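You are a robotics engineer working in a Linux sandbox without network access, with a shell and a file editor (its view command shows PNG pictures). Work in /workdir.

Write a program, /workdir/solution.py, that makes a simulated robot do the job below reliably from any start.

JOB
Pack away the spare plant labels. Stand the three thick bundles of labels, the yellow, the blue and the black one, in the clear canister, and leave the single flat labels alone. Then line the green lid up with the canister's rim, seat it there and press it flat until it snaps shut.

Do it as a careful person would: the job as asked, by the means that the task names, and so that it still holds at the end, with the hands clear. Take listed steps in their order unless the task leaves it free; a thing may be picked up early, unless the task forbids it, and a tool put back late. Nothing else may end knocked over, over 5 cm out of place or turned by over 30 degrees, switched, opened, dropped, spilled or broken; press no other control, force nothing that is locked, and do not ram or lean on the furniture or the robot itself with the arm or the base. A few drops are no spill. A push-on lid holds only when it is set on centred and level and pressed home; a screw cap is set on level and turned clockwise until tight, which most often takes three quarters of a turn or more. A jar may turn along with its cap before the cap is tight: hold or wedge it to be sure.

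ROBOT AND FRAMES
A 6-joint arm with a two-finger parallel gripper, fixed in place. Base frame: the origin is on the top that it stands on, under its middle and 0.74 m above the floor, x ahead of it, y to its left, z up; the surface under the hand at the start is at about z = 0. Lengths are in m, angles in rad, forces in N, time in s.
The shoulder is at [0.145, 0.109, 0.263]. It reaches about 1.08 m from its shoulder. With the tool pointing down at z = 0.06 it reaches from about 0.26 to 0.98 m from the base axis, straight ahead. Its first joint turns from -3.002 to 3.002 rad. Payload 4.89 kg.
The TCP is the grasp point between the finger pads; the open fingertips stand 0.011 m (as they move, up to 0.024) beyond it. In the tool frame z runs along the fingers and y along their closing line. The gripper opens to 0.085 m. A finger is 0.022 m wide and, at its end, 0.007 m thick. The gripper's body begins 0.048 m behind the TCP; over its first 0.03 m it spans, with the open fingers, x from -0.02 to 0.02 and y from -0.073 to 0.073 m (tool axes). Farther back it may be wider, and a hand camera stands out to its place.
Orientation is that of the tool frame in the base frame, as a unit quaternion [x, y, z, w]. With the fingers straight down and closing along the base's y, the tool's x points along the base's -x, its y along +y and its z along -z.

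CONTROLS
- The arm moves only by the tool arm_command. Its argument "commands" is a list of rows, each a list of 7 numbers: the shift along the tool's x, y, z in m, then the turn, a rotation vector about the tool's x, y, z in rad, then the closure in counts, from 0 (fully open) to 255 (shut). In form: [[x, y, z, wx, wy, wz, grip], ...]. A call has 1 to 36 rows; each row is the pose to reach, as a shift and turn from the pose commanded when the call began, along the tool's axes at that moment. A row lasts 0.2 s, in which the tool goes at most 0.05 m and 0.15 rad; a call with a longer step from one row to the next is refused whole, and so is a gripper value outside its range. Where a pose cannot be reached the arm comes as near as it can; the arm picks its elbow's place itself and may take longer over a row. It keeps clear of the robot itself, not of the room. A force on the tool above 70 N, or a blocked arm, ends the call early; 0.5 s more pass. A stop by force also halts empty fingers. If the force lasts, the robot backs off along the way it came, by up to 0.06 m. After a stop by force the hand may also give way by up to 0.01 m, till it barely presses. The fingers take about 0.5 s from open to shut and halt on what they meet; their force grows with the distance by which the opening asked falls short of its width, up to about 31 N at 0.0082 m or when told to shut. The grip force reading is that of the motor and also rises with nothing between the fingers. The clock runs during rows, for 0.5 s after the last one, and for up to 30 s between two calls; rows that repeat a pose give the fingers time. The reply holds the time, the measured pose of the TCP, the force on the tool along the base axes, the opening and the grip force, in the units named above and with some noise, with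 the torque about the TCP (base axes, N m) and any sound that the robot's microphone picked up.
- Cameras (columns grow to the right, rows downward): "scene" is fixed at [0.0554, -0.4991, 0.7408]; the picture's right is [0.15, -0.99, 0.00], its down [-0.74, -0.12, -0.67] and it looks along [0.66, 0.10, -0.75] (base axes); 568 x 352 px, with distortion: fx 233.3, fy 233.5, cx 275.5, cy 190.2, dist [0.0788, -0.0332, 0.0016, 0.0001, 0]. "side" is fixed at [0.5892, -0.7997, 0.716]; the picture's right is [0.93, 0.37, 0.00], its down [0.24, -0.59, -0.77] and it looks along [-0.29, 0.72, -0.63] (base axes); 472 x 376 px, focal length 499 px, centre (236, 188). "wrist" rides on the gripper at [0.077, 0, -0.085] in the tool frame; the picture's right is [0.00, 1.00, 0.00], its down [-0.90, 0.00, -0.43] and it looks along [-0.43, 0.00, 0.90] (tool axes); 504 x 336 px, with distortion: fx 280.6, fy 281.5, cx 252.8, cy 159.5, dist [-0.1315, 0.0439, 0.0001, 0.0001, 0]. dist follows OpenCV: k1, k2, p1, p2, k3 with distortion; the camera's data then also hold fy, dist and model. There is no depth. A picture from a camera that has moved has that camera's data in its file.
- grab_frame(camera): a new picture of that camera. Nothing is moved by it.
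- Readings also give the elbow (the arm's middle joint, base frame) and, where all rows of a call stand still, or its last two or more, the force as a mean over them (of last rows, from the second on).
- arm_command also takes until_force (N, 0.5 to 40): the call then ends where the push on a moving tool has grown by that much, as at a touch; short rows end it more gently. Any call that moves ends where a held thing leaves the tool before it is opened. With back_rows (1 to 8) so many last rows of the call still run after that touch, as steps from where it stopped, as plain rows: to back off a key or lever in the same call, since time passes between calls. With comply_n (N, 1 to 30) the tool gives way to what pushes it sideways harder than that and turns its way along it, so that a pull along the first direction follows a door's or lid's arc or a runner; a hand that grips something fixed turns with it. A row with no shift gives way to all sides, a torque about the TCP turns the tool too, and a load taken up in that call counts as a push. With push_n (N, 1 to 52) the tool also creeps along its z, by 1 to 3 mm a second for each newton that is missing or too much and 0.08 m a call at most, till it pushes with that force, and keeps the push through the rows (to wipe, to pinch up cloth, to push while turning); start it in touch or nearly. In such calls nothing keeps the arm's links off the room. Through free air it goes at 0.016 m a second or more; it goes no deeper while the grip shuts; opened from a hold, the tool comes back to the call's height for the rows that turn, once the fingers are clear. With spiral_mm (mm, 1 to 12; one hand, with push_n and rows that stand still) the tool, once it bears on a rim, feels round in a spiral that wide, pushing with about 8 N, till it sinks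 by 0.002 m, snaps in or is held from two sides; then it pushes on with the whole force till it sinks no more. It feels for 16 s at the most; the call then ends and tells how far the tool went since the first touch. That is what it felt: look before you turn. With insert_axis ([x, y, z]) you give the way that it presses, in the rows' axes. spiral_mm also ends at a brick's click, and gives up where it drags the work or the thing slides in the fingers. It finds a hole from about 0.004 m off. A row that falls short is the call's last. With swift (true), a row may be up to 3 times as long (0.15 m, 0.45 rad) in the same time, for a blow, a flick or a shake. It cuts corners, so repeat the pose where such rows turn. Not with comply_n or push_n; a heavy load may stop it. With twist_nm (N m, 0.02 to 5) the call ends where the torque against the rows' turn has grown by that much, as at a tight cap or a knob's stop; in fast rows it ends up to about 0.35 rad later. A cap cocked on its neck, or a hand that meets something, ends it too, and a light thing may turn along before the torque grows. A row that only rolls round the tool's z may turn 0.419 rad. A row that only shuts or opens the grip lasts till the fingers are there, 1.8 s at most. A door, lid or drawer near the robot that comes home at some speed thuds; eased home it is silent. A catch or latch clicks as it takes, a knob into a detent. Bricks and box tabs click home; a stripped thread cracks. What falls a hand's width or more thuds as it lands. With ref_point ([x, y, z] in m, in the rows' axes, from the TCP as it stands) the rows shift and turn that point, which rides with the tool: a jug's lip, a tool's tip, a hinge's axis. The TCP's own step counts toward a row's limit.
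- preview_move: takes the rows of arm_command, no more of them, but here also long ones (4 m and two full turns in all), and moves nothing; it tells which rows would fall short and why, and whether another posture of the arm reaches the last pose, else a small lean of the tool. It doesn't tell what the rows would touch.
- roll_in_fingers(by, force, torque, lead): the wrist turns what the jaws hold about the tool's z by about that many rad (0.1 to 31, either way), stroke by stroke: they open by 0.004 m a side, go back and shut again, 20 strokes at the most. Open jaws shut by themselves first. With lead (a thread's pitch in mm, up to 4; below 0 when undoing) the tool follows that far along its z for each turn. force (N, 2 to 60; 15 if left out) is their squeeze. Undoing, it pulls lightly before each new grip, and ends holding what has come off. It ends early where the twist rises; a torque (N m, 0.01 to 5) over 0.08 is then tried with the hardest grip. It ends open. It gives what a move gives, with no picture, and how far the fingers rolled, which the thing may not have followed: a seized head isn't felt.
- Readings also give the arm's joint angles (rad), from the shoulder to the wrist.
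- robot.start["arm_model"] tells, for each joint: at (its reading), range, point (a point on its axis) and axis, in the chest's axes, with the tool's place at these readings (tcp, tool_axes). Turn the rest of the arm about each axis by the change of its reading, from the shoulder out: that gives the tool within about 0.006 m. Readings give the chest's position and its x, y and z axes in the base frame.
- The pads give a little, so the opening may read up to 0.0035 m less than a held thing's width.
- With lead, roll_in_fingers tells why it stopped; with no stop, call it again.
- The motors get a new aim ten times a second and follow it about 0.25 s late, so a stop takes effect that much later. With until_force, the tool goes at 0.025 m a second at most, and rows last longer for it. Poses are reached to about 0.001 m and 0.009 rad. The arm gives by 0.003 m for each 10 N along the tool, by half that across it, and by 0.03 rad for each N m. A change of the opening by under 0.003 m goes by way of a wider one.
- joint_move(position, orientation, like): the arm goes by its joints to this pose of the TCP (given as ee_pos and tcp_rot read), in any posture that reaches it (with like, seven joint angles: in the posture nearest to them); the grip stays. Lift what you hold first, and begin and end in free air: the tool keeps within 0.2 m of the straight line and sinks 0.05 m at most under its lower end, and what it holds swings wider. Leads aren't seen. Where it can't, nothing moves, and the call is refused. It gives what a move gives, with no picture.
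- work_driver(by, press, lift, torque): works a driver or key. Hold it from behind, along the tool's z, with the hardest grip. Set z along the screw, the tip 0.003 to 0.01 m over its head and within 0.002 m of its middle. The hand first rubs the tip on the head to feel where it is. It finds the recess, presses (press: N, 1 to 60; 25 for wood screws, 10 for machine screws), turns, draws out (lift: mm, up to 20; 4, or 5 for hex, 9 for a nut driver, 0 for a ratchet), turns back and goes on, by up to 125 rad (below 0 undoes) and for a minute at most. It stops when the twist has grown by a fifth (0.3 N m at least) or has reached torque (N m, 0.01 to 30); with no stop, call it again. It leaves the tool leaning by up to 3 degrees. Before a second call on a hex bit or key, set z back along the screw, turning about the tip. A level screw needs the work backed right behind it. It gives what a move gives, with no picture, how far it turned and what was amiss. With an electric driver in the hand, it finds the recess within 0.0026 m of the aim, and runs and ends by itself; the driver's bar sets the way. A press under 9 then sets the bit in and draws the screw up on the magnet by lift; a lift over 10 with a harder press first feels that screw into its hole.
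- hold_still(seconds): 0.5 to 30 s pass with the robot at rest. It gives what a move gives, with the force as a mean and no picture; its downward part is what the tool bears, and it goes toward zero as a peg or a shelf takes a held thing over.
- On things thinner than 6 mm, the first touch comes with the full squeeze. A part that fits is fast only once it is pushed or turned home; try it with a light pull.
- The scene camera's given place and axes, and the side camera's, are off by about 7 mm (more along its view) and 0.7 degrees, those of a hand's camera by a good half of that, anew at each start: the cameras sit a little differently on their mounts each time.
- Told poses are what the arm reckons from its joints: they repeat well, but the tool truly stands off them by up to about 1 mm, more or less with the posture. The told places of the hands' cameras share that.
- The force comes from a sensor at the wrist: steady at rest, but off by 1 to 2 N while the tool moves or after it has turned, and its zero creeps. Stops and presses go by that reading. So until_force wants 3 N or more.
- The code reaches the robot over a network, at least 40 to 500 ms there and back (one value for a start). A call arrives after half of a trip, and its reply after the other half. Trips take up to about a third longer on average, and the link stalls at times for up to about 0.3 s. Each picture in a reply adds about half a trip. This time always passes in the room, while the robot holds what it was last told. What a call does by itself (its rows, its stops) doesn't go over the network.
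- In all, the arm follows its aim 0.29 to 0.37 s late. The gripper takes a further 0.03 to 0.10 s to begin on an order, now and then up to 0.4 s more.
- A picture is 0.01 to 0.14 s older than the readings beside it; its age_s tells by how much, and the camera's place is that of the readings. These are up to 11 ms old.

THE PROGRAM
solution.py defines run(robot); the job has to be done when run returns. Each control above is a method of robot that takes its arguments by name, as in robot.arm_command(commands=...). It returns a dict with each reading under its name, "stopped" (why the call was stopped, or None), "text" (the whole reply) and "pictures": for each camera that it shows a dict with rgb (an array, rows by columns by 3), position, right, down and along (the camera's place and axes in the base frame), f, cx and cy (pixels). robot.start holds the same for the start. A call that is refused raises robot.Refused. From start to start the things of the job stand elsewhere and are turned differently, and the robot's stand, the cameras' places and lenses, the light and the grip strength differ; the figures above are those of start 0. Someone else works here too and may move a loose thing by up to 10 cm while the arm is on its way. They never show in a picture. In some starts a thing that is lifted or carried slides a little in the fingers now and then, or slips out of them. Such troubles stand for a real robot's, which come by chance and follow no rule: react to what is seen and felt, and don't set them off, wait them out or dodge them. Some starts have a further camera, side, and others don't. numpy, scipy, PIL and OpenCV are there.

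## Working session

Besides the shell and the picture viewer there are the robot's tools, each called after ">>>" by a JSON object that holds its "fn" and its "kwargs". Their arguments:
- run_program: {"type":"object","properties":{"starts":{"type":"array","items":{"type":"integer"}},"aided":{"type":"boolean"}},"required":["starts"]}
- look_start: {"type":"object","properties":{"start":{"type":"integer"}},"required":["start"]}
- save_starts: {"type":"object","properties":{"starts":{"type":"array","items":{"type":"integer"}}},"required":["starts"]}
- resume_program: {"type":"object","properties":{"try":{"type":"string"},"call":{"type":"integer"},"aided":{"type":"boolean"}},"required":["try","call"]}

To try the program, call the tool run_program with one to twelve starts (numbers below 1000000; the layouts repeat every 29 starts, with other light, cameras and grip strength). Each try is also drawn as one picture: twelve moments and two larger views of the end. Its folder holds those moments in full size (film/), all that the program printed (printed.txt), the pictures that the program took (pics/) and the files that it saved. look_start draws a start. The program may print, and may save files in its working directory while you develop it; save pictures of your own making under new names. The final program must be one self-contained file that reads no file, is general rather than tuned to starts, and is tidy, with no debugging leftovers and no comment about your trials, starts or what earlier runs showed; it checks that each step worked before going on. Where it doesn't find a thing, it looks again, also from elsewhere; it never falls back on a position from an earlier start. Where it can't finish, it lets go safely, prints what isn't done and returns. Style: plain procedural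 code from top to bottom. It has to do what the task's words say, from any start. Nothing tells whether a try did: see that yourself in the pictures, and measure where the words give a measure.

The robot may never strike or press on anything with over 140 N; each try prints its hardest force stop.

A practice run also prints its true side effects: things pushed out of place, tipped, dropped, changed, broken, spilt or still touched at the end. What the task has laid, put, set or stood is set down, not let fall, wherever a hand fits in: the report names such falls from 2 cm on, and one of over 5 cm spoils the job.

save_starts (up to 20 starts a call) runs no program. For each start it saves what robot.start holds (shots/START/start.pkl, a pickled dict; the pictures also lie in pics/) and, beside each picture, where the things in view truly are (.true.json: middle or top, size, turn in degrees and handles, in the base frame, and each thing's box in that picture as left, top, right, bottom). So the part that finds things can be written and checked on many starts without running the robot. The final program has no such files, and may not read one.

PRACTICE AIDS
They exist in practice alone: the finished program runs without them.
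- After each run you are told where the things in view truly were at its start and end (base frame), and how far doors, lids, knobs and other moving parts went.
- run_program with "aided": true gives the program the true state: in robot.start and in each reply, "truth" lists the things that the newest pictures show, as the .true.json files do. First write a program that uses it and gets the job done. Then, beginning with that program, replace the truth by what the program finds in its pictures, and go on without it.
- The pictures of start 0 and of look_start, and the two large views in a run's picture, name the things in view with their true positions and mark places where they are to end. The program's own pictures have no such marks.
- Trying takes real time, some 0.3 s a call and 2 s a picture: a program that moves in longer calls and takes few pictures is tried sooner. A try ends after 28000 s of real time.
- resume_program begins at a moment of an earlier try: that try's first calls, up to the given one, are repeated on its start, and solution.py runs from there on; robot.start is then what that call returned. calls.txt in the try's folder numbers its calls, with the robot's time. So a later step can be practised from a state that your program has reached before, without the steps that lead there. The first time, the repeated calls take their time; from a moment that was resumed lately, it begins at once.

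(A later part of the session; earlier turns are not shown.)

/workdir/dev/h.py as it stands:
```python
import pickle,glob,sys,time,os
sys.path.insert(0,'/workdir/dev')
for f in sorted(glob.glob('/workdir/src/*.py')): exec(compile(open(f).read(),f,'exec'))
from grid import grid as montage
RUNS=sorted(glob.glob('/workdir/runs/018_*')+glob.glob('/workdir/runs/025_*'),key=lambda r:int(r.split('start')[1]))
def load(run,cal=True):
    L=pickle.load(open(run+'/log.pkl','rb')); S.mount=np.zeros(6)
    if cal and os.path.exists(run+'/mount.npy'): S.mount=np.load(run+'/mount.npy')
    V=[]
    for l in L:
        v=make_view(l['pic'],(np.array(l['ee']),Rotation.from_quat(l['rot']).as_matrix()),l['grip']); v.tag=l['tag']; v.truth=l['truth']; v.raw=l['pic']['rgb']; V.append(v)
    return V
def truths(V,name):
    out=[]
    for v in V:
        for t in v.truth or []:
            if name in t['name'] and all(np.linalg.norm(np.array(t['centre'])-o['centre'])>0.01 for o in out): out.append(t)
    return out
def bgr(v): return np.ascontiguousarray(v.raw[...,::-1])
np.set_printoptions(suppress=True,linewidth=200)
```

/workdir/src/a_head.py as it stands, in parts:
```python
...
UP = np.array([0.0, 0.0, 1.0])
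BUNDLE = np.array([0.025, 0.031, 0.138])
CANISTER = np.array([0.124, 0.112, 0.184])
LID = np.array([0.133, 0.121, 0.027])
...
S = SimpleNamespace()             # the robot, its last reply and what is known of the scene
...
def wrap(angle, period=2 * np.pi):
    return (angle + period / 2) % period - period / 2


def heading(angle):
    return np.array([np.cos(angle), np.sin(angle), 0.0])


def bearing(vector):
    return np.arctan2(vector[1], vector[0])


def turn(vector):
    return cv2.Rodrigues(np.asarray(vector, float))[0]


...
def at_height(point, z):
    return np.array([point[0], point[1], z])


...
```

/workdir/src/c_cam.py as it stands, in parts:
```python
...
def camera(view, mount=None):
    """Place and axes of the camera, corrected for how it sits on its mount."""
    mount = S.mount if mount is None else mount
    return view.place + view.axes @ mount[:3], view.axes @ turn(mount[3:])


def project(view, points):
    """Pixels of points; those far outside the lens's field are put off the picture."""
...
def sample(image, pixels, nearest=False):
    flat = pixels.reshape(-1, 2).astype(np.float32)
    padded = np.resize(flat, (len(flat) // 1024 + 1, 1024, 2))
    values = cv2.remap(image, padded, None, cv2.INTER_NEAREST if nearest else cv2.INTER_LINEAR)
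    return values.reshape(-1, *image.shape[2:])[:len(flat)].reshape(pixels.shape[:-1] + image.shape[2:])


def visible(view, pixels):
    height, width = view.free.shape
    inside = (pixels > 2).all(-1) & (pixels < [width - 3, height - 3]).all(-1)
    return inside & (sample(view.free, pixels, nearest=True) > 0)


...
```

```bash
cd /workdir; cat dev/c3.py dev/e18.py
```

```text
DEPTH=0.014
def level_hand(h):
    return np.column_stack([np.cross(-UP,heading(h)),-UP,heading(h)])
def sideways(p,R):
    z=R[:,2]; base=bearing(p-0.25*z)-0.2
    return inverse(p,R,[base,1.0,1.2,0.63,wrap(bearing(z)-base-np.pi/2),np.pi/2])
def jm(p,R,q):
    S.reply=S.robot.joint_move(position=[float(v) for v in p],orientation=[float(v) for v in Rotation.from_matrix(R).as_quat()],like=[float(v) for v in np.insert(q,2,0)])
    return S.reply['stopped']
def work():
    lid=None
    for az in (0.0,0.4,0.8):
        R=pointing_down(az); travel(0.5*heading(az)+0.45*UP,R); lid=near(shot('find'),'lid',0) or lid
    c=np.array(lid['centre']); n=heading(wrap(np.radians(lid['yaw'])+np.pi/2-1,np.pi)+1); h=bearing(-n)
    R=pointing_down(h); set_grip(0.055)
    travel(at_height(c-0.078*n,0.2),R); l1=near(shot('lidpre'),'lid',0); c=np.array(l1['centre'])
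    move(at_height(c-0.078*n,0.03),R); shot('lidlow'); move(at_height(c-0.012*n,0.03),R,step=0.008); move(at_height(c-0.02*n,0.03),R); move(at_height(c-0.02*n,0.2),R)
    l2=near(shot('pushed'),'lid',0); c=np.array(l2['centre']); set_grip(0)
    p=at_height(c+0.13*n,0.2); move(p,R); R=level_hand(h); q=sideways(p,R)
    jm(p,R,q)
    def rel(h):
        p,Q=tool_pose(); return '%d,%d,%d/%d'%(*np.round(1000*Q.T@(h['centre']-p)),h['tilt']) if h else 'unseen'
    for k in range(3):
        set_grip(0); move(at_height(c+0.13*n,0.011),R)
        face=c+0.0575*n
        move(at_height(face+0.024*n,0.011),R,step=0.004); move(at_height(face+0.034*n,0.0135),R); set_grip(0.034)
        move(at_height(face+(TIP-DEPTH)*n,0.0135),R,step=0.005); w=set_grip(0); out=[w,rel(near(shot('pinch'),'lid',0))]
        p0=tool_pose()[0]
        for ps in ((p0+0.02*UP,p0-0.1*n+0.08*UP,p0-0.1*n+0.3*UP),(p0-0.3*n+0.3*UP,p0-0.1*n+0.3*UP),(p0-0.1*n+0.06*UP,p0+0.02*UP+0.003*n)):
            for p in ps:
                s=move(p,R,step=0.02)
                if s: break
            h=near(shot('held'),'lid',0); out+=[rel(h)]
            if s: print(*out,s[:50],S.reply['ee_pos'],fmt(h)); return
        print(*out)
        move(p0+0.003*n,R,step=0.005); set_grip(0.04); move(p0+0.05*n,R); c=np.array(near(shot('down'),'lid',0)['centre'])
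    move(p0+0.05*n+0.3*UP,R)
DEPTH2=0.0045; LAT=0.004; FWD=0.0
def st(tag):
    T=S.reply.get('truth',[]); print(tag,fmt(near(T,'lid',0)),'|',fmt(near(T,'label can',0)),S.reply['grip_width'],np.round(S.reply['wrist_force'],1))
def lid_pose(rim,pivot,place,pitch,roll):
    M=rim[1]@turn([-np.radians(roll),0,0])@turn([0,-np.radians(pitch),0])
    return rim[0]+rim[1]@place-M@pivot,M
def through(poses,step=0.003):
    out=[]; last=tool_pose()
    for p in poses: out+=line(last,p,step,0.02); last=p
    return out
def work():
    S.grip=255; shot('a')
    h=np.radians(89); F=turn(UP*h); rim=(np.array([0.529,-0.262,0.184])+F@[FWD,LAT,0],F)
    H=np.column_stack([[0,-1,0],[0,0,-1],[1,0,0.]]); H[:,0]=np.cross(H[:,1],H[:,2])
    def hand(lid,d): return lid[0]+lid[1]@[-0.0605+d-TIP,0,0],lid[1]@H
    P=np.array([0,0.0632,-0.0135]); xs=-0.018; d=0.0105
    keys=[hand(lid_pose(rim,P,np.array([xs,0.062+y,z]),0,r),d) for y,z,r in ((.006,.02,7),(.006,-.009,7),(-.002,-.009,7),(-.002,-.009,0),(.0012,-.010,0),(.0012,-.018,0))]
    move(*keys[0]); move(*keys[0]); st('k0')
    follow(through(keys[1:3])); st("k"); follow(through(keys[3:]))
    set_grip(0.037); st('open')
    R=F@H; lat=0
    for d,fwd in ((0.0037,0),(0.0045,0.002),(0.003,-0.002),(0.0053,0)):
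        T=S.reply['truth']; L=near(T,'lid',0); C=near(T,'label can',0)
        rim=(np.array([*C['centre'][:2],0.184])+F@[fwd,0,0],F); loc=F.T@(np.array(L['centre'])-rim[0]); face=loc[0]-0.0605+0.002; y=loc[1]
        def at(x,z): return rim[0]+F@[x,y,z]
        move(at(face-0.04,-0.006),R); set_grip(0); move(at(face-SHUT_TIP,-0.009),R,step=0.004); move(at(face-SHUT_TIP-0.008,-0.006),R)
        set_grip(0.036); move(at(face+d-TIP,-0.006),R,step=0.004); set_grip(0); st('regrip %g'%d)
        P=np.array([-0.0605,0,-0.0135]); xn=-0.056-d
        keys=[hand(lid_pose(rim,P,np.array([x,y,z]),t,0),d) for x,z,t in ((face,-.0065,6),(xn+0.002,-.0065,6),(xn+0.003,-.0065,0),(xn+0.003,-.012,0),(xn+0.002,-.0175,0))]
        follow(through(keys[:2])); st('s'); follow(through(keys[2:])); st('s')
        if near(S.reply['truth'],'lid',0)['tilt']>3: break
        if d==0.0053: break
        back=[hand(lid_pose(rim,P,np.array([x,y,z]),t,0),d) for x,z,t in ((xn+0.001,-.0065,0),(xn+0.001,-.0065,6),(-0.078,-.0065,6),(-0.078,-.018,0))]
        follow(through(back)); set_grip(0.036)
    set_grip(0.036); move(at(-0.12,-0.006),R); shot('end'); st('end')
```

```bash
cd /workdir; cat dev/show.py dev/grid.py; python3 - <<'E'
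exec(open('/workdir/dev/h.py').read())
V=load(RUNS[1]); print(RUNS[1],[v.tag for v in V])
montage([bgr(v) for v in V[:12]],'out/a.png',3,1.0)
print(V[2].truth)
E
ls shots | head -40
```

```text
import sys,pickle,cv2
sys.path.insert(0,'dev'); from grid import grid
L=pickle.load(open(sys.argv[1]+'/log.pkl','rb'))
idx=eval(sys.argv[2]); ims=[]
for i in idx:
    im=L[i]['pic']['rgb'][...,::-1].copy(); cv2.putText(im,'%d %s'%(i,L[i]['tag']),(3,14),0,0.5,(0,255,255),1); ims.append(im)
grid(ims,'out/a.png',int(sys.argv[3]) if len(sys.argv)>3 else 3,float(sys.argv[4]) if len(sys.argv)>4 else 1)
import sys,cv2,numpy as np
def grid(files,out,cols=3,scale=1.0):
    ims=[cv2.imread(f) if isinstance(f,str) else f for f in files]
    ims=[cv2.resize(i,None,fx=scale,fy=scale,interpolation=cv2.INTER_CUBIC) for i in ims]
    H=max(i.shape[0] for i in ims);W=max(i.shape[1] for i in ims)
    ims=[cv2.copyMakeBorder(i,0,H-i.shape[0],0,W-i.shape[1],cv2.BORDER_CONSTANT) for i in ims]
    for i,f in zip(ims,files):
        if isinstance(f,str): cv2.putText(i,f.split('/')[-1][:-4],(3,14),0,0.5,(0,255,255),1)
    while len(ims)%cols: ims.append(ims[0]*0)
    cv2.imwrite(out,np.vstack([np.hstack(ims[i:i+cols]) for i in range(0,len(ims),cols)]))
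if __name__=='__main__': grid(sys.argv[4:],sys.argv[1],int(sys.argv[2]),float(sys.argv[3]))
/workdir/runs/018_start2 ['survey', 'survey', 'survey', 'survey', 'survey', 'survey', 'survey', 'survey', 'survey', 'survey', 'survey', 'pre', 'low', 'grasp', 'held', 'over', 'mid', 'after', 'pre', 'low', 'grasp', 'held', 'over', 'mid', 'after', 'pre', 'low', 'grasp', 'held']
[{'name': 'bundle of plant labels', 'centre': [0.745, -0.167, 0.069], 'size': [0.025, 0.031, 0.138], 'yaw': 47.0, 'tilt': 0, 'foot_top_z': [0.0, 0.138]}, {'name': 'label canister', 'centre': [0.327, -0.54, 0.092], 'size': [0.124, 0.112, 0.184], 'yaw': -19.0, 'tilt': 0, 'foot_top_z': [0.0, 0.184]}, {'name': 'bundle of plant labels', 'centre': [0.15, -0.304, 0.069], 'size': [0.025, 0.031, 0.138], 'yaw': -167.0, 'tilt': 0, 'foot_top_z': [0.0, 0.138]}, {'name': 'bundle of plant labels', 'centre': [0.325, -0.202, 0.069], 'size': [0.025, 0.031, 0.138], 'yaw': -175.0, 'tilt': 0, 'foot_top_z': [0.0, 0.138]}]
0
1
10
11
12
13
14
15
16
17
18
19
2
20
21
22
23
24
25
26
27
28
29
3
30
31
32
33
34
35
36
37
38
39
4
5
6
7
8
9
```

View /workdir/out/a.png

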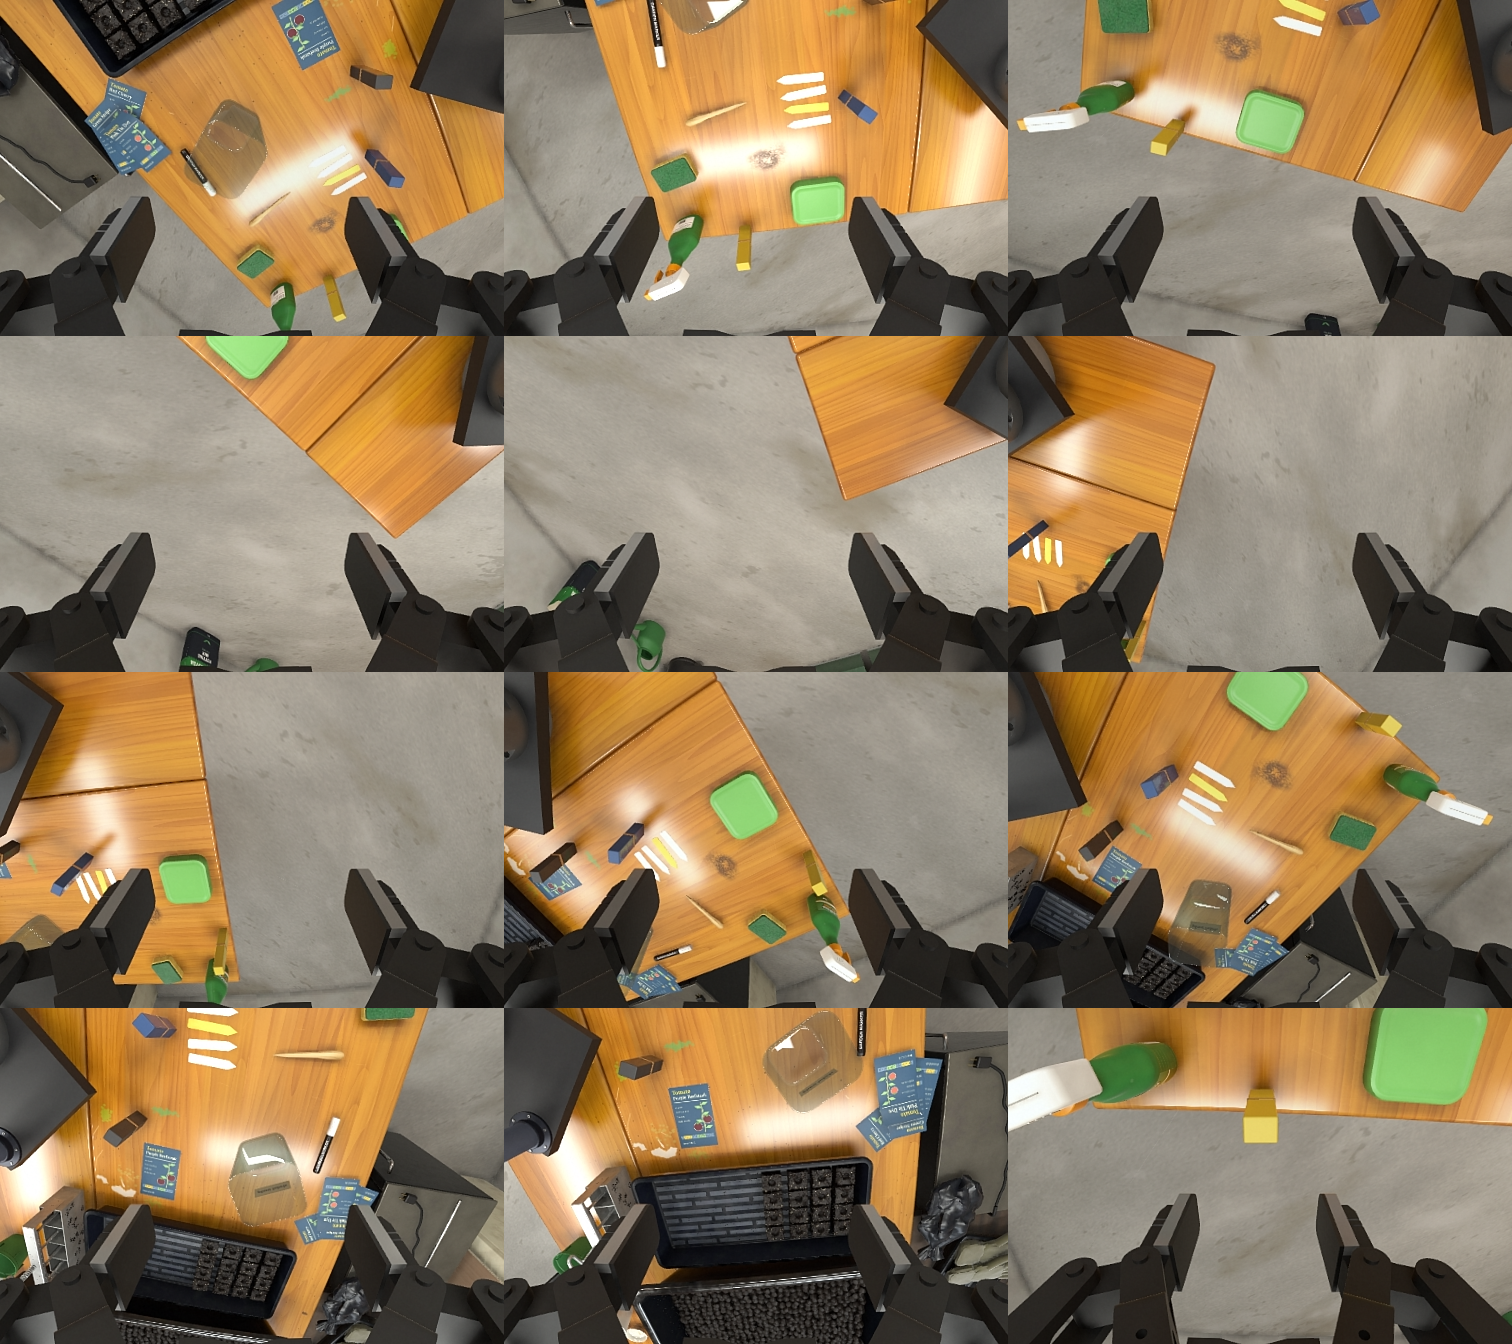

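```bash
cd /workdir; cat > dev/t2.py <<'E'
exec(open('/workdir/dev/h.py').read())
import matplotlib
E
python3 -c "import matplotlib; print(matplotlib.__version__)"; cat > dev/t2.py <<'E'
exec(open('/workdir/dev/h.py').read())
def hue(c):
    hsv=cv2.cvtColor(c.reshape(-1,1,3).astype(np.float32)/255,cv2.COLOR_RGB2HSV).reshape(c.shape); return hsv
rows=[]
for run in RUNS:
    V=load(run); sv=[v for v in V if v.tag=='survey']
    allp=np.concatenate([v.rgb[v.free>0][::17] for v in sv]); h=hue(allp)
    w=allp[(h[:,0]>15)&(h[:,0]<42)&(h[:,1]>0.5)&(h[:,2]>0.3)]; wood=np.median(w,0)
    f=allp[(h[:,1]<0.2)&(h[:,2]>0.3)&(h[:,2]<0.8)]; fl=np.median(f,0)
    per=[]
    for v in sv:
        p=v.rgb[v.free>0][::7]; hh=hue(p); m=(hh[:,0]>15)&(hh[:,0]<42)&(hh[:,1]>0.5)&(hh[:,2]>0.3)
        per.append(int(np.median(p[m][:,0])) if m.sum()>200 else 0)
    s=run[-7:]+' wood %s floor %s '%(wood.round().astype(int),fl.round().astype(int))
    row=[]
    for b in truths(sv,'bundle'):
        if b['tilt']>10: continue
        c=np.array(b['centre']); tops=[];sides=[]
        for v in sv:
            for z,L in ((0.138,tops),(0.04,sides)):
                px=project(v,at_height(c,z)[None])
                if visible(v,px)[0]: L.append(sample(v.rgb,px)[0])
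        row.append((np.median(tops,0),tops,sides))
    row.sort(key=lambda r:-r[0][1])
    for r in row: s+=' %s/%s'%(r[0].round().astype(int),np.median(r[2],0).round().astype(int))
    print(s,min(p for p in per if p),max(per))
    im=np.zeros((24,24*3*18,3),np.uint8)
    for k,r in enumerate(row):
        for j,c in enumerate(r[1][:8]): im[:,(k*18+j)*24:(k*18+j+1)*24]=c[::-1]
        for j,c in enumerate(r[2][:8]): im[:,(k*18+9+j)*24:(k*18+j+10)*24]=c[::-1]
    rows.append(im)
cv2.imwrite('out/a.png',np.vstack(rows))
E
python3 dev/t2.py
```

```text
_start0 wood [169 110  53] floor [125 117 111]  [202 172  78]/[133  98  29] [ 77  95 134]/[72 69 73] [75 73 73]/[81 55 34] 163 178
_start2 wood [206 141  67] floor [158 152 140]  [236 212  98]/[148 111  39] [ 91 116 161]/[98 81 79] [94 92 91]/[75 52 35] 192 226
_start3 wood [205 130  58] floor [161 145 132]  [241 204  88]/[153 103  24] [106 119 156]/[107  79  67] [94 86 80]/[100  63  39] 185 227
_start4 wood [223 140  65] floor [115 112 110]  [250 215 103]/[196 135  40] [115 128 163]/[94 80 84] [113  97  92]/[101  67  50] 189 236
_start5 wood [221 149  78] floor [169 161 161]  [249 217 111]/[177 133  63] [105 130 189]/[118 111 120] [107 105 113]/[98 67 48] 204 251
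_start6 wood [200 141  69] floor [149 148 144]  [227 211 101]/[156 119  35] [107 108 110]/[105  86  60] 182 226
_start7 wood [212 144  68] floor [170 161 150]  [244 229 124]/[168 122  38] [ 91 114 154]/[91 73 73] [102  98  96]/[84 62 45] 193 231
_start8 wood [220 148  70] floor [173 164 152]  [255 240 114]/[170 127  40] [ 99 124 168]/[97 83 80] [100  97  96]/[95 64 39] 201 232
_start9 wood [203 132  64] floor [151 139 132]  [242 205  94]/[179 131  44] [ 92 110 154]/[87 63 67] [99 92 95]/[81 59 39] 183 221
start10 wood [220 146  66] floor [171 159 143]  [243 218 103]/[172 124  40] [102 123 160]/[117  88  83] [109 103  98]/[130  91  46] 209 240
start12 wood [238 165  77] floor [178 168 152]  [255 246 132]/[195 139  44] [119 143 178]/[134 103  94] [115 107 101]/[121  79  45] 220 253
start16 wood [189 120  57] floor [152 137 130]  [220 184  72]/[151 100  30] [ 83  98 139]/[87 68 60] [86 80 81]/[84 56 36] 178 198
start18 wood [219 143  66] floor [160 147 134]  [247 210  86]/[184 135  41] [101 121 163]/[110  82  86] [107 101  97]/[110  69  36] 194 247
start20 wood [172 110  50] floor [131 120 110]  [211 179  73]/[131  92  25] [ 71  89 124]/[80 64 61] [81 76 74]/[85 56 38] 151 181
start23 wood [253 179  89] floor [163 153 151]  [255 255 155]/[253 202  74] [122 156 226]/[147 115 123] [147 141 146]/[120  92  73] 230 254
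start24 wood [169 113  55] floor [133 129 125]  [201 176  75]/[126  85  26] [ 69  89 134]/[88 70 72] [74 75 78]/[71 56 41] 153 187Traceback (most recent call last):
  File "<string>", line 1, in <module>
    import matplotlib; print(matplotlib.__version__)
    ^^^^^^^^^^^^^^^^^
ModuleNotFoundError: No module named 'matplotlib'
```

View /workdir/out/a.png

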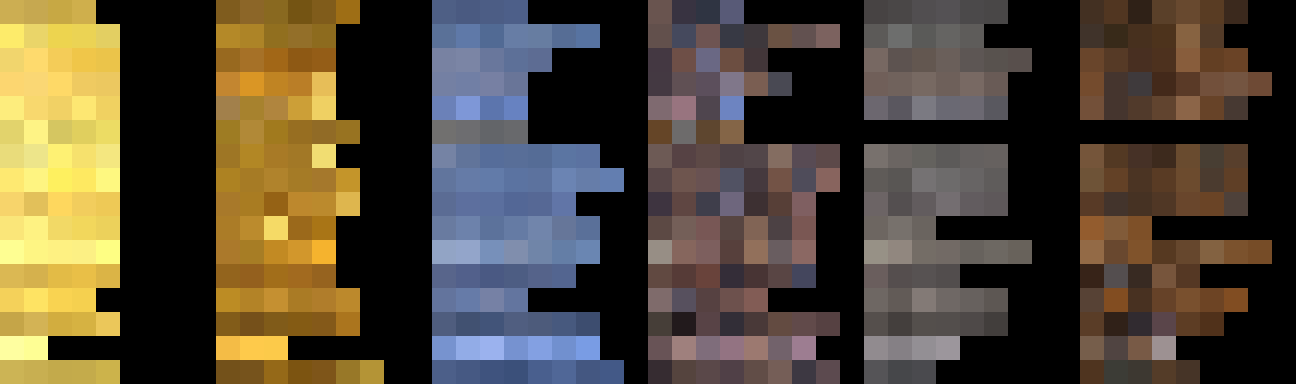

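```bash
cd /workdir; cat > src/d_fit.py <<'E'
# ---------------------------------------------------------------- fitting shapes to edges

def ring(length, width, corner, z):
    """A rectangle with round corners."""
    points = []
    for k, signs in enumerate(([1, 1, 0], [-1, 1, 0], [-1, -1, 0], [1, -1, 0])):
        middle = (np.array([length, width, 0]) / 2 - corner) * signs + z * UP
        angles = (k + np.linspace(0, 1, 6 if corner else 1)) * np.pi / 2
        points += [middle + corner * heading(angle) for angle in angles]
    return points


BUNDLE_SHAPE = np.array([ring(*BUNDLE[:2], 0, -BUNDLE[2] / 2), ring(*BUNDLE[:2], 0, BUNDLE[2] / 2)])
CANISTER_SHAPE = np.array([ring(0.111, 0.1, 0.022, -CANISTER[2] / 2), ring(*CANISTER[:2], 0.025, CANISTER[2] / 2)])
LID_SHAPE = np.array([ring(*LID[:2], 0.03, -LID[2] / 2), ring(*LID[:2], 0.03, LID[2] / 2)])


def placed(shape, pose):
    return shape.reshape(-1, 3) @ pose[1].T + pose[0]


def edge_points(view, shape, pose, spacing=4.0):
    """Points on the outline of a shape and round the end that faces the camera, with their tangents."""
    corners, n = placed(shape, pose), shape.shape[1]
    place, axes = camera(view)
    local = (corners - place) @ axes
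    if local[:, 2].min() < 0.02:
        return np.zeros((0, 3)), np.zeros((0, 3))
    flat = (local[:, :2] / local[:, 2:] * view.focal).astype(np.float32)
    loops = [cv2.convexHull(flat, returnPoints=False).ravel()]
    height = (place - pose[0]) @ pose[1][:, 2]
    if abs(height) > 1.5 * shape[-1, 0, 2]:
        loops.append(np.arange(n) + (len(corners) - n) * (height > 0))
    pairs = {tuple(sorted(pair)) for loop in loops for pair in zip(loop, np.roll(loop, 1))}
    points, tangents = [], []
    for i, j in pairs:
        count = int(min(np.linalg.norm(flat[j] - flat[i]) / spacing + 0.7, 150))
        points.append(corners[i] + np.outer((np.arange(count) + 0.5) / max(count, 1), corners[j] - corners[i]))
        tangents.append(np.tile(corners[j] - corners[i], (count, 1)))
    return np.vstack(points), np.vstack(tangents)


def edge_profiles(view, shape, pose, offsets):
    """Edge strength across the expected edges, and how far each moves (px) as the thing shifts and turns."""
    points, tangents = edge_points(view, shape, pose)
    pixels = project(view, points)
    keep = visible(view, pixels)
    points, tangents, pixels = points[keep], tangents[keep], pixels[keep]
    slopes = np.stack([project(view, points + 1e-4 * axis) - pixels for axis in np.eye(3)], -1) / 1e-4
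    along = np.einsum("kij,kj->ki", slopes, tangents)
    along /= np.linalg.norm(along, axis=1, keepdims=True) + 1e-9
    normals = along[:, ::-1] * [1, -1]
    shift = np.einsum("ki,kij->kj", normals, slopes)
    across = pixels[:, None] + offsets[:, None] * normals[:, None]
    colours = np.log(sum(sample(view.rgb, across + k * along[:, None]) for k in (-1.2, 0, 1.2)) / 3 + 25)
    change = np.linalg.norm(np.gradient(colours, offsets, axis=1), axis=-1)
    crest = ndimage.maximum_filter1d(change, 7, axis=1)
    strength = (change / (crest + 1e-6)) ** 8 * crest ** 2 / (crest ** 2 + 0.04 ** 2) * visible(view, across)
    return strength, np.hstack([shift, np.cross(points - pose[0], shift)])


def fit(shape, pose, views, freedom, blurs=(3.0, 1.5, 0.8)):
    """Move a shape onto the edges in the views. The rows of freedom are the likely shifts and turns.

    Returns the pose and the share of its edges that the pictures bear out."""
    total = np.zeros(len(freedom))
    for blur in blurs:
        offsets = np.arange(-3 * blur - 2, 3 * blur + 2.01, 0.5)
        found = [edge_profiles(view, shape, pose, offsets) for view in views]
        strength, J = np.vstack([f[0] for f in found]), np.vstack([f[1] for f in found]) @ freedom.T
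        if len(J) < 12:
            return pose, 0.0
        step = np.zeros(len(freedom))
        for _ in range(12):
            votes = strength * np.exp(-0.5 * ((offsets - (J @ step)[:, None]) / blur) ** 2)
            weight = 0.3 / (votes.sum(1) + 0.5) / blur ** 2
            step = np.linalg.solve(J.T @ (J * (weight * votes.sum(1))[:, None]) + np.eye(len(step)),
                                   J.T @ (weight * (votes @ offsets)) - total)
        total += step
        change = step @ freedom
        pose = pose[0] + change[:3], turn(change[3:]) @ pose[1]
    return pose, votes.max(1).mean()


ON_TABLE = np.diag([0.02, 0.02, 0, 0, 0, 0.5])[[0, 1, 5]]
LOOSE = np.diag([0.02, 0.02, 0.02, 0.3, 0.3, 0.3])
E
python3 - <<'E'
import re
s=open('/workdir/src/c_cam.py').read()
s=s.replace("padded = np.resize(flat, (len(flat) // 1024 + 1, 1024, 2))","padded = np.vstack([flat, np.zeros((256 - len(flat) % 256, 2), np.float32)]).reshape(-1, 256, 2)")
open('/workdir/src/c_cam.py','w').write(s)
E
cat >> dev/h.py <<'E'
def tpose(t): return np.array(t['centre'],float),turn(UP*np.radians(t['yaw']))
def yaw_of(pose): return np.degrees(bearing(pose[1][:,0]))
def err(pose,t,per=180): return np.r_[(pose[0]-t['centre'])*1000,wrap(yaw_of(pose)-t['yaw'],per)]
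def draw(v,items,k=2):
    im=cv2.resize(bgr(v),None,fx=k,fy=k,interpolation=cv2.INTER_CUBIC)
    for shape,pose in items:
        for p in project(v,edge_points(v,shape,pose,5)[0]):
            cv2.circle(im,(int((p[0]+.5)*k),int((p[1]+.5)*k)),0,(255,0,255),1)
    return im
E
cat > dev/t3.py <<'E'
exec(open('/workdir/dev/h.py').read())
for run in RUNS:
    V=load(run); sv=[v for v in V if v.tag=='survey']; t0=time.time()
    s=run[-7:]
    for name,shape in (('label can',CANISTER_SHAPE),('lid',LID_SHAPE),('bundle',BUNDLE_SHAPE)):
        for t in truths(sv,name):
            if t['tilt']>5: continue
            p,R=tpose(t); pose,sup=fit(shape,(p+[0.004,-0.004,0],turn(UP*0.1)@R),sv,ON_TABLE)
            e=err(pose,t); s+=' | %4.1f %4.1f %4.1f %.2f'%(e[0],e[1],e[3],sup)
    print(s,round(time.time()-t0,1))
E
python3 dev/t3.py
```

```text
_start0 |  0.7  0.6 -0.1 0.59 |  0.1  1.0  1.9 0.66 |  0.8  0.5 -7.7 0.61 |  0.6  0.8  3.6 0.68 0.1
_start2 | -0.3 -0.9 -0.2 0.60 |  0.4 -1.0 -3.7 0.67 | -0.3 -1.1 -0.8 0.61 |  0.4 -1.5  0.1 0.64 0.1
_start3 | -0.1  0.3  0.7 0.57 |  0.7  1.8  1.1 0.64 |  1.3  0.5  0.4 0.62 |  1.2  0.4 -2.6 0.62 0.1
_start4 | -0.3 -1.4 -0.2 0.55 | -0.4 -1.0  4.6 0.62 | -0.2 -1.4 -3.5 0.57 |  0.1 -0.7  2.8 0.62 0.1
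_start5 |  0.5 -0.2 -0.2 0.58 |  0.7 -0.4  0.4 0.68 |  1.1 -0.7  1.9 0.60 |  1.1 -0.6  2.0 0.66 0.1
_start6 |  1.4  0.2 -0.2 0.52 | -0.3  1.5 -4.3 0.65 |  0.3  0.8 -3.8 0.60 0.1
_start7 |  0.7 -1.1 -0.2 0.60 |  1.6 -0.6 -0.7 0.62 |  0.7 -1.0 -2.1 0.62 |  0.2 -0.5  1.5 0.63 0.2
_start8 |  0.8 -0.4  0.0 0.52 |  0.9 -0.7  8.3 0.66 |  1.7 -1.7 -7.7 0.56 |  1.3 -1.2  5.6 0.56 0.1
_start9 | -0.9 -0.7  0.7 0.60 |  0.4  0.3 -8.3 0.69 | -0.1 -0.5  2.5 0.64 | -0.3 -0.2 -4.9 0.62 0.1
start10 |  1.2 -0.0  0.5 0.65 |  1.3  0.3 -0.3 0.68 |  1.2  0.6 -2.9 0.72 |  1.9  0.2  0.3 0.62 0.1
start12 |  1.0  0.2 -0.3 0.51 |  0.5 -0.1 -6.1 0.61 |  1.3  0.3  1.4 0.51 |  0.6 -0.3  3.8 0.54 0.1
start16 | -0.3 -1.5  0.2 0.60 |  0.7 -0.5  1.0 0.68 |  0.1 -0.6 -3.2 0.66 |  1.1  0.6 -1.3 0.62 0.1
start18 |  1.6  0.5  0.5 0.51 | -0.3  2.9  2.4 0.69 |  0.2  0.1 -6.1 0.55 |  0.8  0.9 -6.1 0.56 0.2
start20 | -0.5 -0.5  0.5 0.58 |  0.1 -0.1  2.6 0.65 |  0.9  0.5 -6.1 0.56 |  0.3 -0.1 -1.8 0.60 0.1
start23 |  1.7 -1.3 -0.2 0.51 |  1.6 -0.7  3.8 0.66 |  1.5 -0.7 -1.6 0.66 |  0.9 -0.7 -0.3 0.55 0.1
start24 | -0.4  0.8  0.1 0.57 |  0.5 -0.0  3.0 0.64 | -0.3  0.8  5.7 0.67 | -0.7  0.1  3.5 0.64 0.1
```

```bash
cd /workdir; ls runs | tr '\n' ' '; python3 - <<'E'
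exec(open('/workdir/dev/h.py').read())
for r in (glob.glob('runs/026_*')[0],RUNS[3]):
    V=load(r); print(r,[(v.tag,[t['name'][:8] for t in v.truth]) for v in V[:5]])
V=load(RUNS[3]); print([v.tag for v in V]); ims=[]
sv=V[:11]
items=[(CANISTER_SHAPE,fit(CANISTER_SHAPE,tpose(truths(sv,'label can')[0]),sv,ON_TABLE)[0])]+[(BUNDLE_SHAPE,fit(BUNDLE_SHAPE,tpose(t),sv,ON_TABLE)[0]) for t in truths(sv,'bundle')]
for i in (11,12,15,16): ims.append(draw(V[i],items)[:450,150:850])
montage(ims,'out/a.png',2,1)
E
```

```text
003_start1 004_start1 005_start1 006_start1 007_start1 008_start1 009_start1 010_start1 011_start1 012_start1 013_start1 014_start1 015_start1 016_start1 017_start1 018_start0 018_start2 018_start4 018_start6 019_start2 019_start6 020_start2 020_start35 020_start6 021_start1 022_start1 023_start1 024_start1 025_start10 025_start12 025_start16 025_start18 025_start20 025_start23 025_start24 025_start3 025_start5 025_start7 025_start8 025_start9 026_start30 026_start36 026_start41 026_start6 026_start64 026_start7 027_start41 027_start64 027_start70 028_start1 029_start1 030_start1 runs/026_start36 [('find', ['bundle o', 'label ca', 'bundle o', 'bundle o']), ('find', ['bundle o', 'label ca', 'bundle o', 'bundle o', 'canister']), ('find', ['bundle o', 'label ca', 'bundle o', 'bundle o']), ('lidpre', ['bundle o', 'label ca', 'bundle o', 'bundle o', 'canister', 'plant la', 'plant la', 'plant la', 'plant la', 'wooden d', 'plant mi', 'sponge', 'plant mi']), ('lidlow', ['bundle o', 'label ca', 'bundle o', 'bundle o', 'canister', 'plant la', 'plant la', 'plant la', 'plant la', 'wooden d', 'sponge', 'plant mi', 'plant mi', 'marker c'])]
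/workdir/runs/018_start4 [('survey', ['bundle o', 'label ca', 'bundle o', 'bundle o', 'soil blo', 'soil blo']), ('survey', ['bundle o', 'label ca', 'bundle o', 'bundle o']), ('survey', ['bundle o', 'label ca', 'bundle o', 'bundle o']), ('survey', ['bundle o', 'label ca', 'bundle o', 'bundle o']), ('survey', ['bundle o', 'label ca', 'bundle o', 'bundle o'])]
['survey', 'survey', 'survey', 'survey', 'survey', 'survey', 'survey', 'survey', 'survey', 'survey', 'survey', 'pre', 'low', 'grasp', 'held', 'over', 'mid', 'after', 'pre', 'low', 'grasp', 'held', 'over', 'mid', 'after', 'pre', 'low', 'grasp', 'held', 'over', 'mid', 'after']
```

View /workdir/out/a.png

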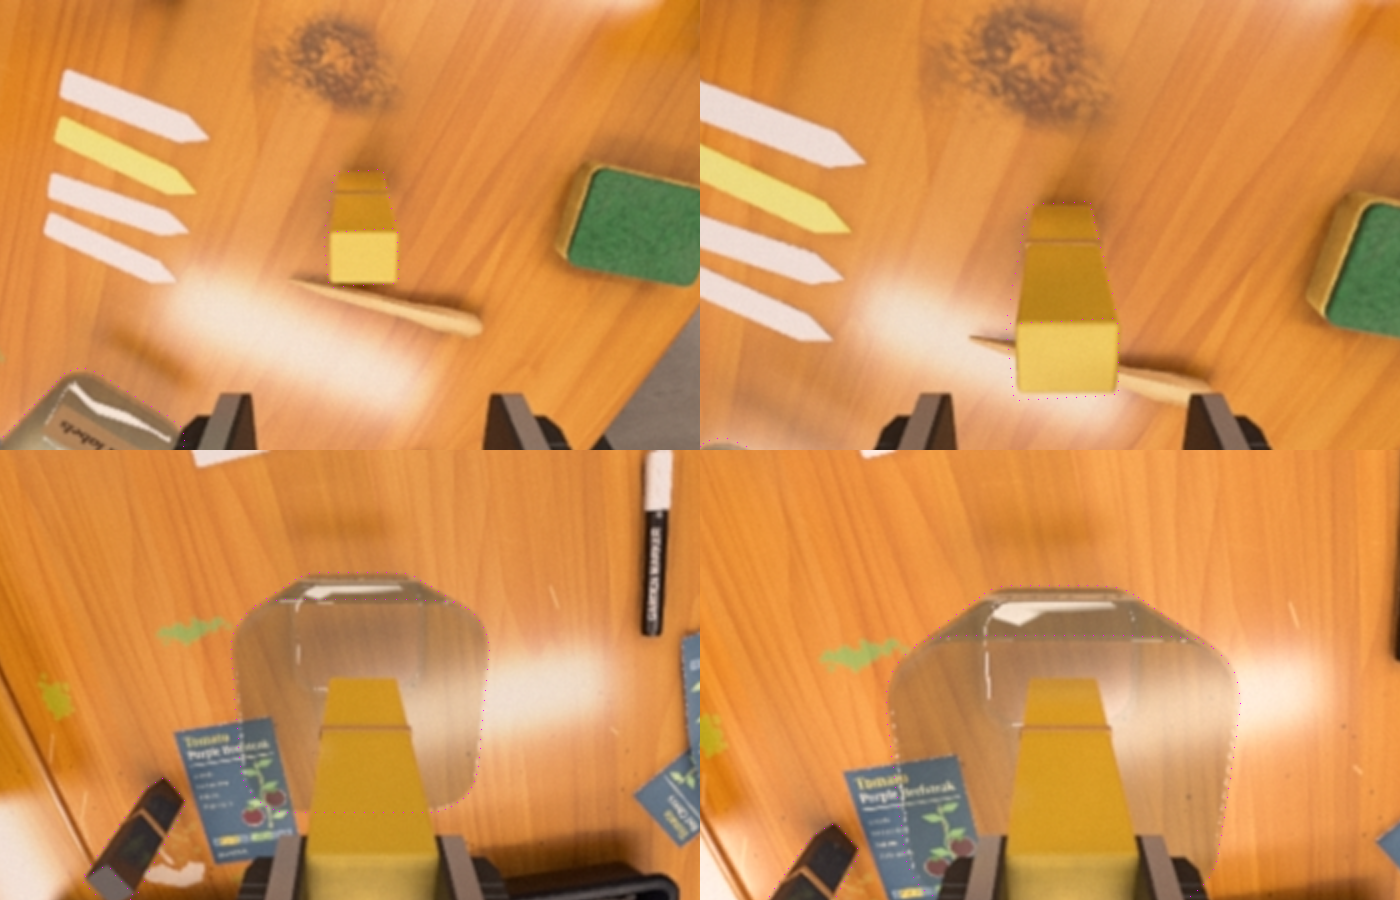

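```bash
cd /workdir; cat > dev/t4.py <<'E'
exec(open('/workdir/dev/h.py').read())
D=[]
for run in RUNS[::2]:
    V=load(run); D.append((S.mount.copy(),V))
def search(make,x,items,step):
    def score(x):
        tot=[]
        for m,views,pose in items:
            S.mount=m; tot.append(fit(make(x),pose,views,ON_TABLE,(1.5,0.8,0.6))[1])
        return np.mean(tot)
    best=score(x); print(x,best)
    for s in (step,step/2,step/4):
        for rep in range(2):
            for k in range(len(x)):
                for d in (s,-s):
                    while True:
                        y=x.copy(); y[k]+=d*(3 if x[k]<0.04 and len(x)>3 else 1); sc=score(y)
                        if sc>best: best,x=sc,y
                        else: break
        print(x.round(4),best)
B=[];C=[];Ld=[]
for m,V in D:
    S.mount=m
    for i,v in enumerate(V):
        if v.tag=='pre' and V[i+1].tag=='low':
            t=min([t for t in v.truth if 'bundle' in t['name']],key=lambda t:np.linalg.norm(t['centre'][:2]-v.tool[0][:2]))
            B.append((m,V[:11]+V[i:i+2],tpose(t)))
    t=truths(V[:11],'label can')[0]
    C.append((m,V[:11]+[v for v in V if v.tag in('over','mid')][:2],tpose(t)))
    t=truths(V,'canister lid')
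    if t: Ld.append((m,V,tpose(t[0])))
print(len(B),len(C),len(Ld))
search(lambda x:np.array([ring(x[0],x[1],0,-.069),ring(x[0],x[1],0,x[2]-.069)]),np.array([.024,.030,.138]),B[:12],0.001)
search(lambda x:np.array([ring(x[0],x[1],x[2],-.092),ring(x[3],x[4],x[5],x[6]-.092)]),np.array([.111,.1,.022,.124,.112,.025,.184]),C,0.001)
search(lambda x:np.array([ring(x[0],x[1],x[2],-.0135),ring(x[3],x[4],x[5],x[6]-.0135)]),np.array([.133,.121,.03,.133,.121,.03,.027]),Ld,0.001)
E
timeout 560 python3 dev/t4.py
```

```text
21 8 8
[0.024 0.03  0.138] 0.5726981682011365
[0.023 0.029 0.136] 0.7243426637326281
[0.023  0.0285 0.1365] 0.7336766555542428
[0.023  0.0285 0.1365] 0.7336766555542428
[0.111 0.1   0.022 0.124 0.112 0.025 0.184] 0.4423769076841908
[0.107 0.096 0.022 0.122 0.111 0.025 0.183] 0.5635801528434796
[0.107  0.0965 0.022  0.1225 0.1105 0.0235 0.182 ] 0.5774789393198958
[0.107  0.0968 0.0228 0.1225 0.11   0.0228 0.182 ] 0.5800366837184556
[0.133 0.121 0.03  0.133 0.121 0.03  0.027] 0.5098451490424214
[0.133 0.124 0.03  0.13  0.118 0.027 0.024] 0.6916806164212772
[0.133  0.1225 0.0285 0.1295 0.118  0.0255 0.024 ] 0.7183672808604002
[0.1328 0.122  0.0285 0.1298 0.1178 0.0255 0.024 ] 0.7209517842882189
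```

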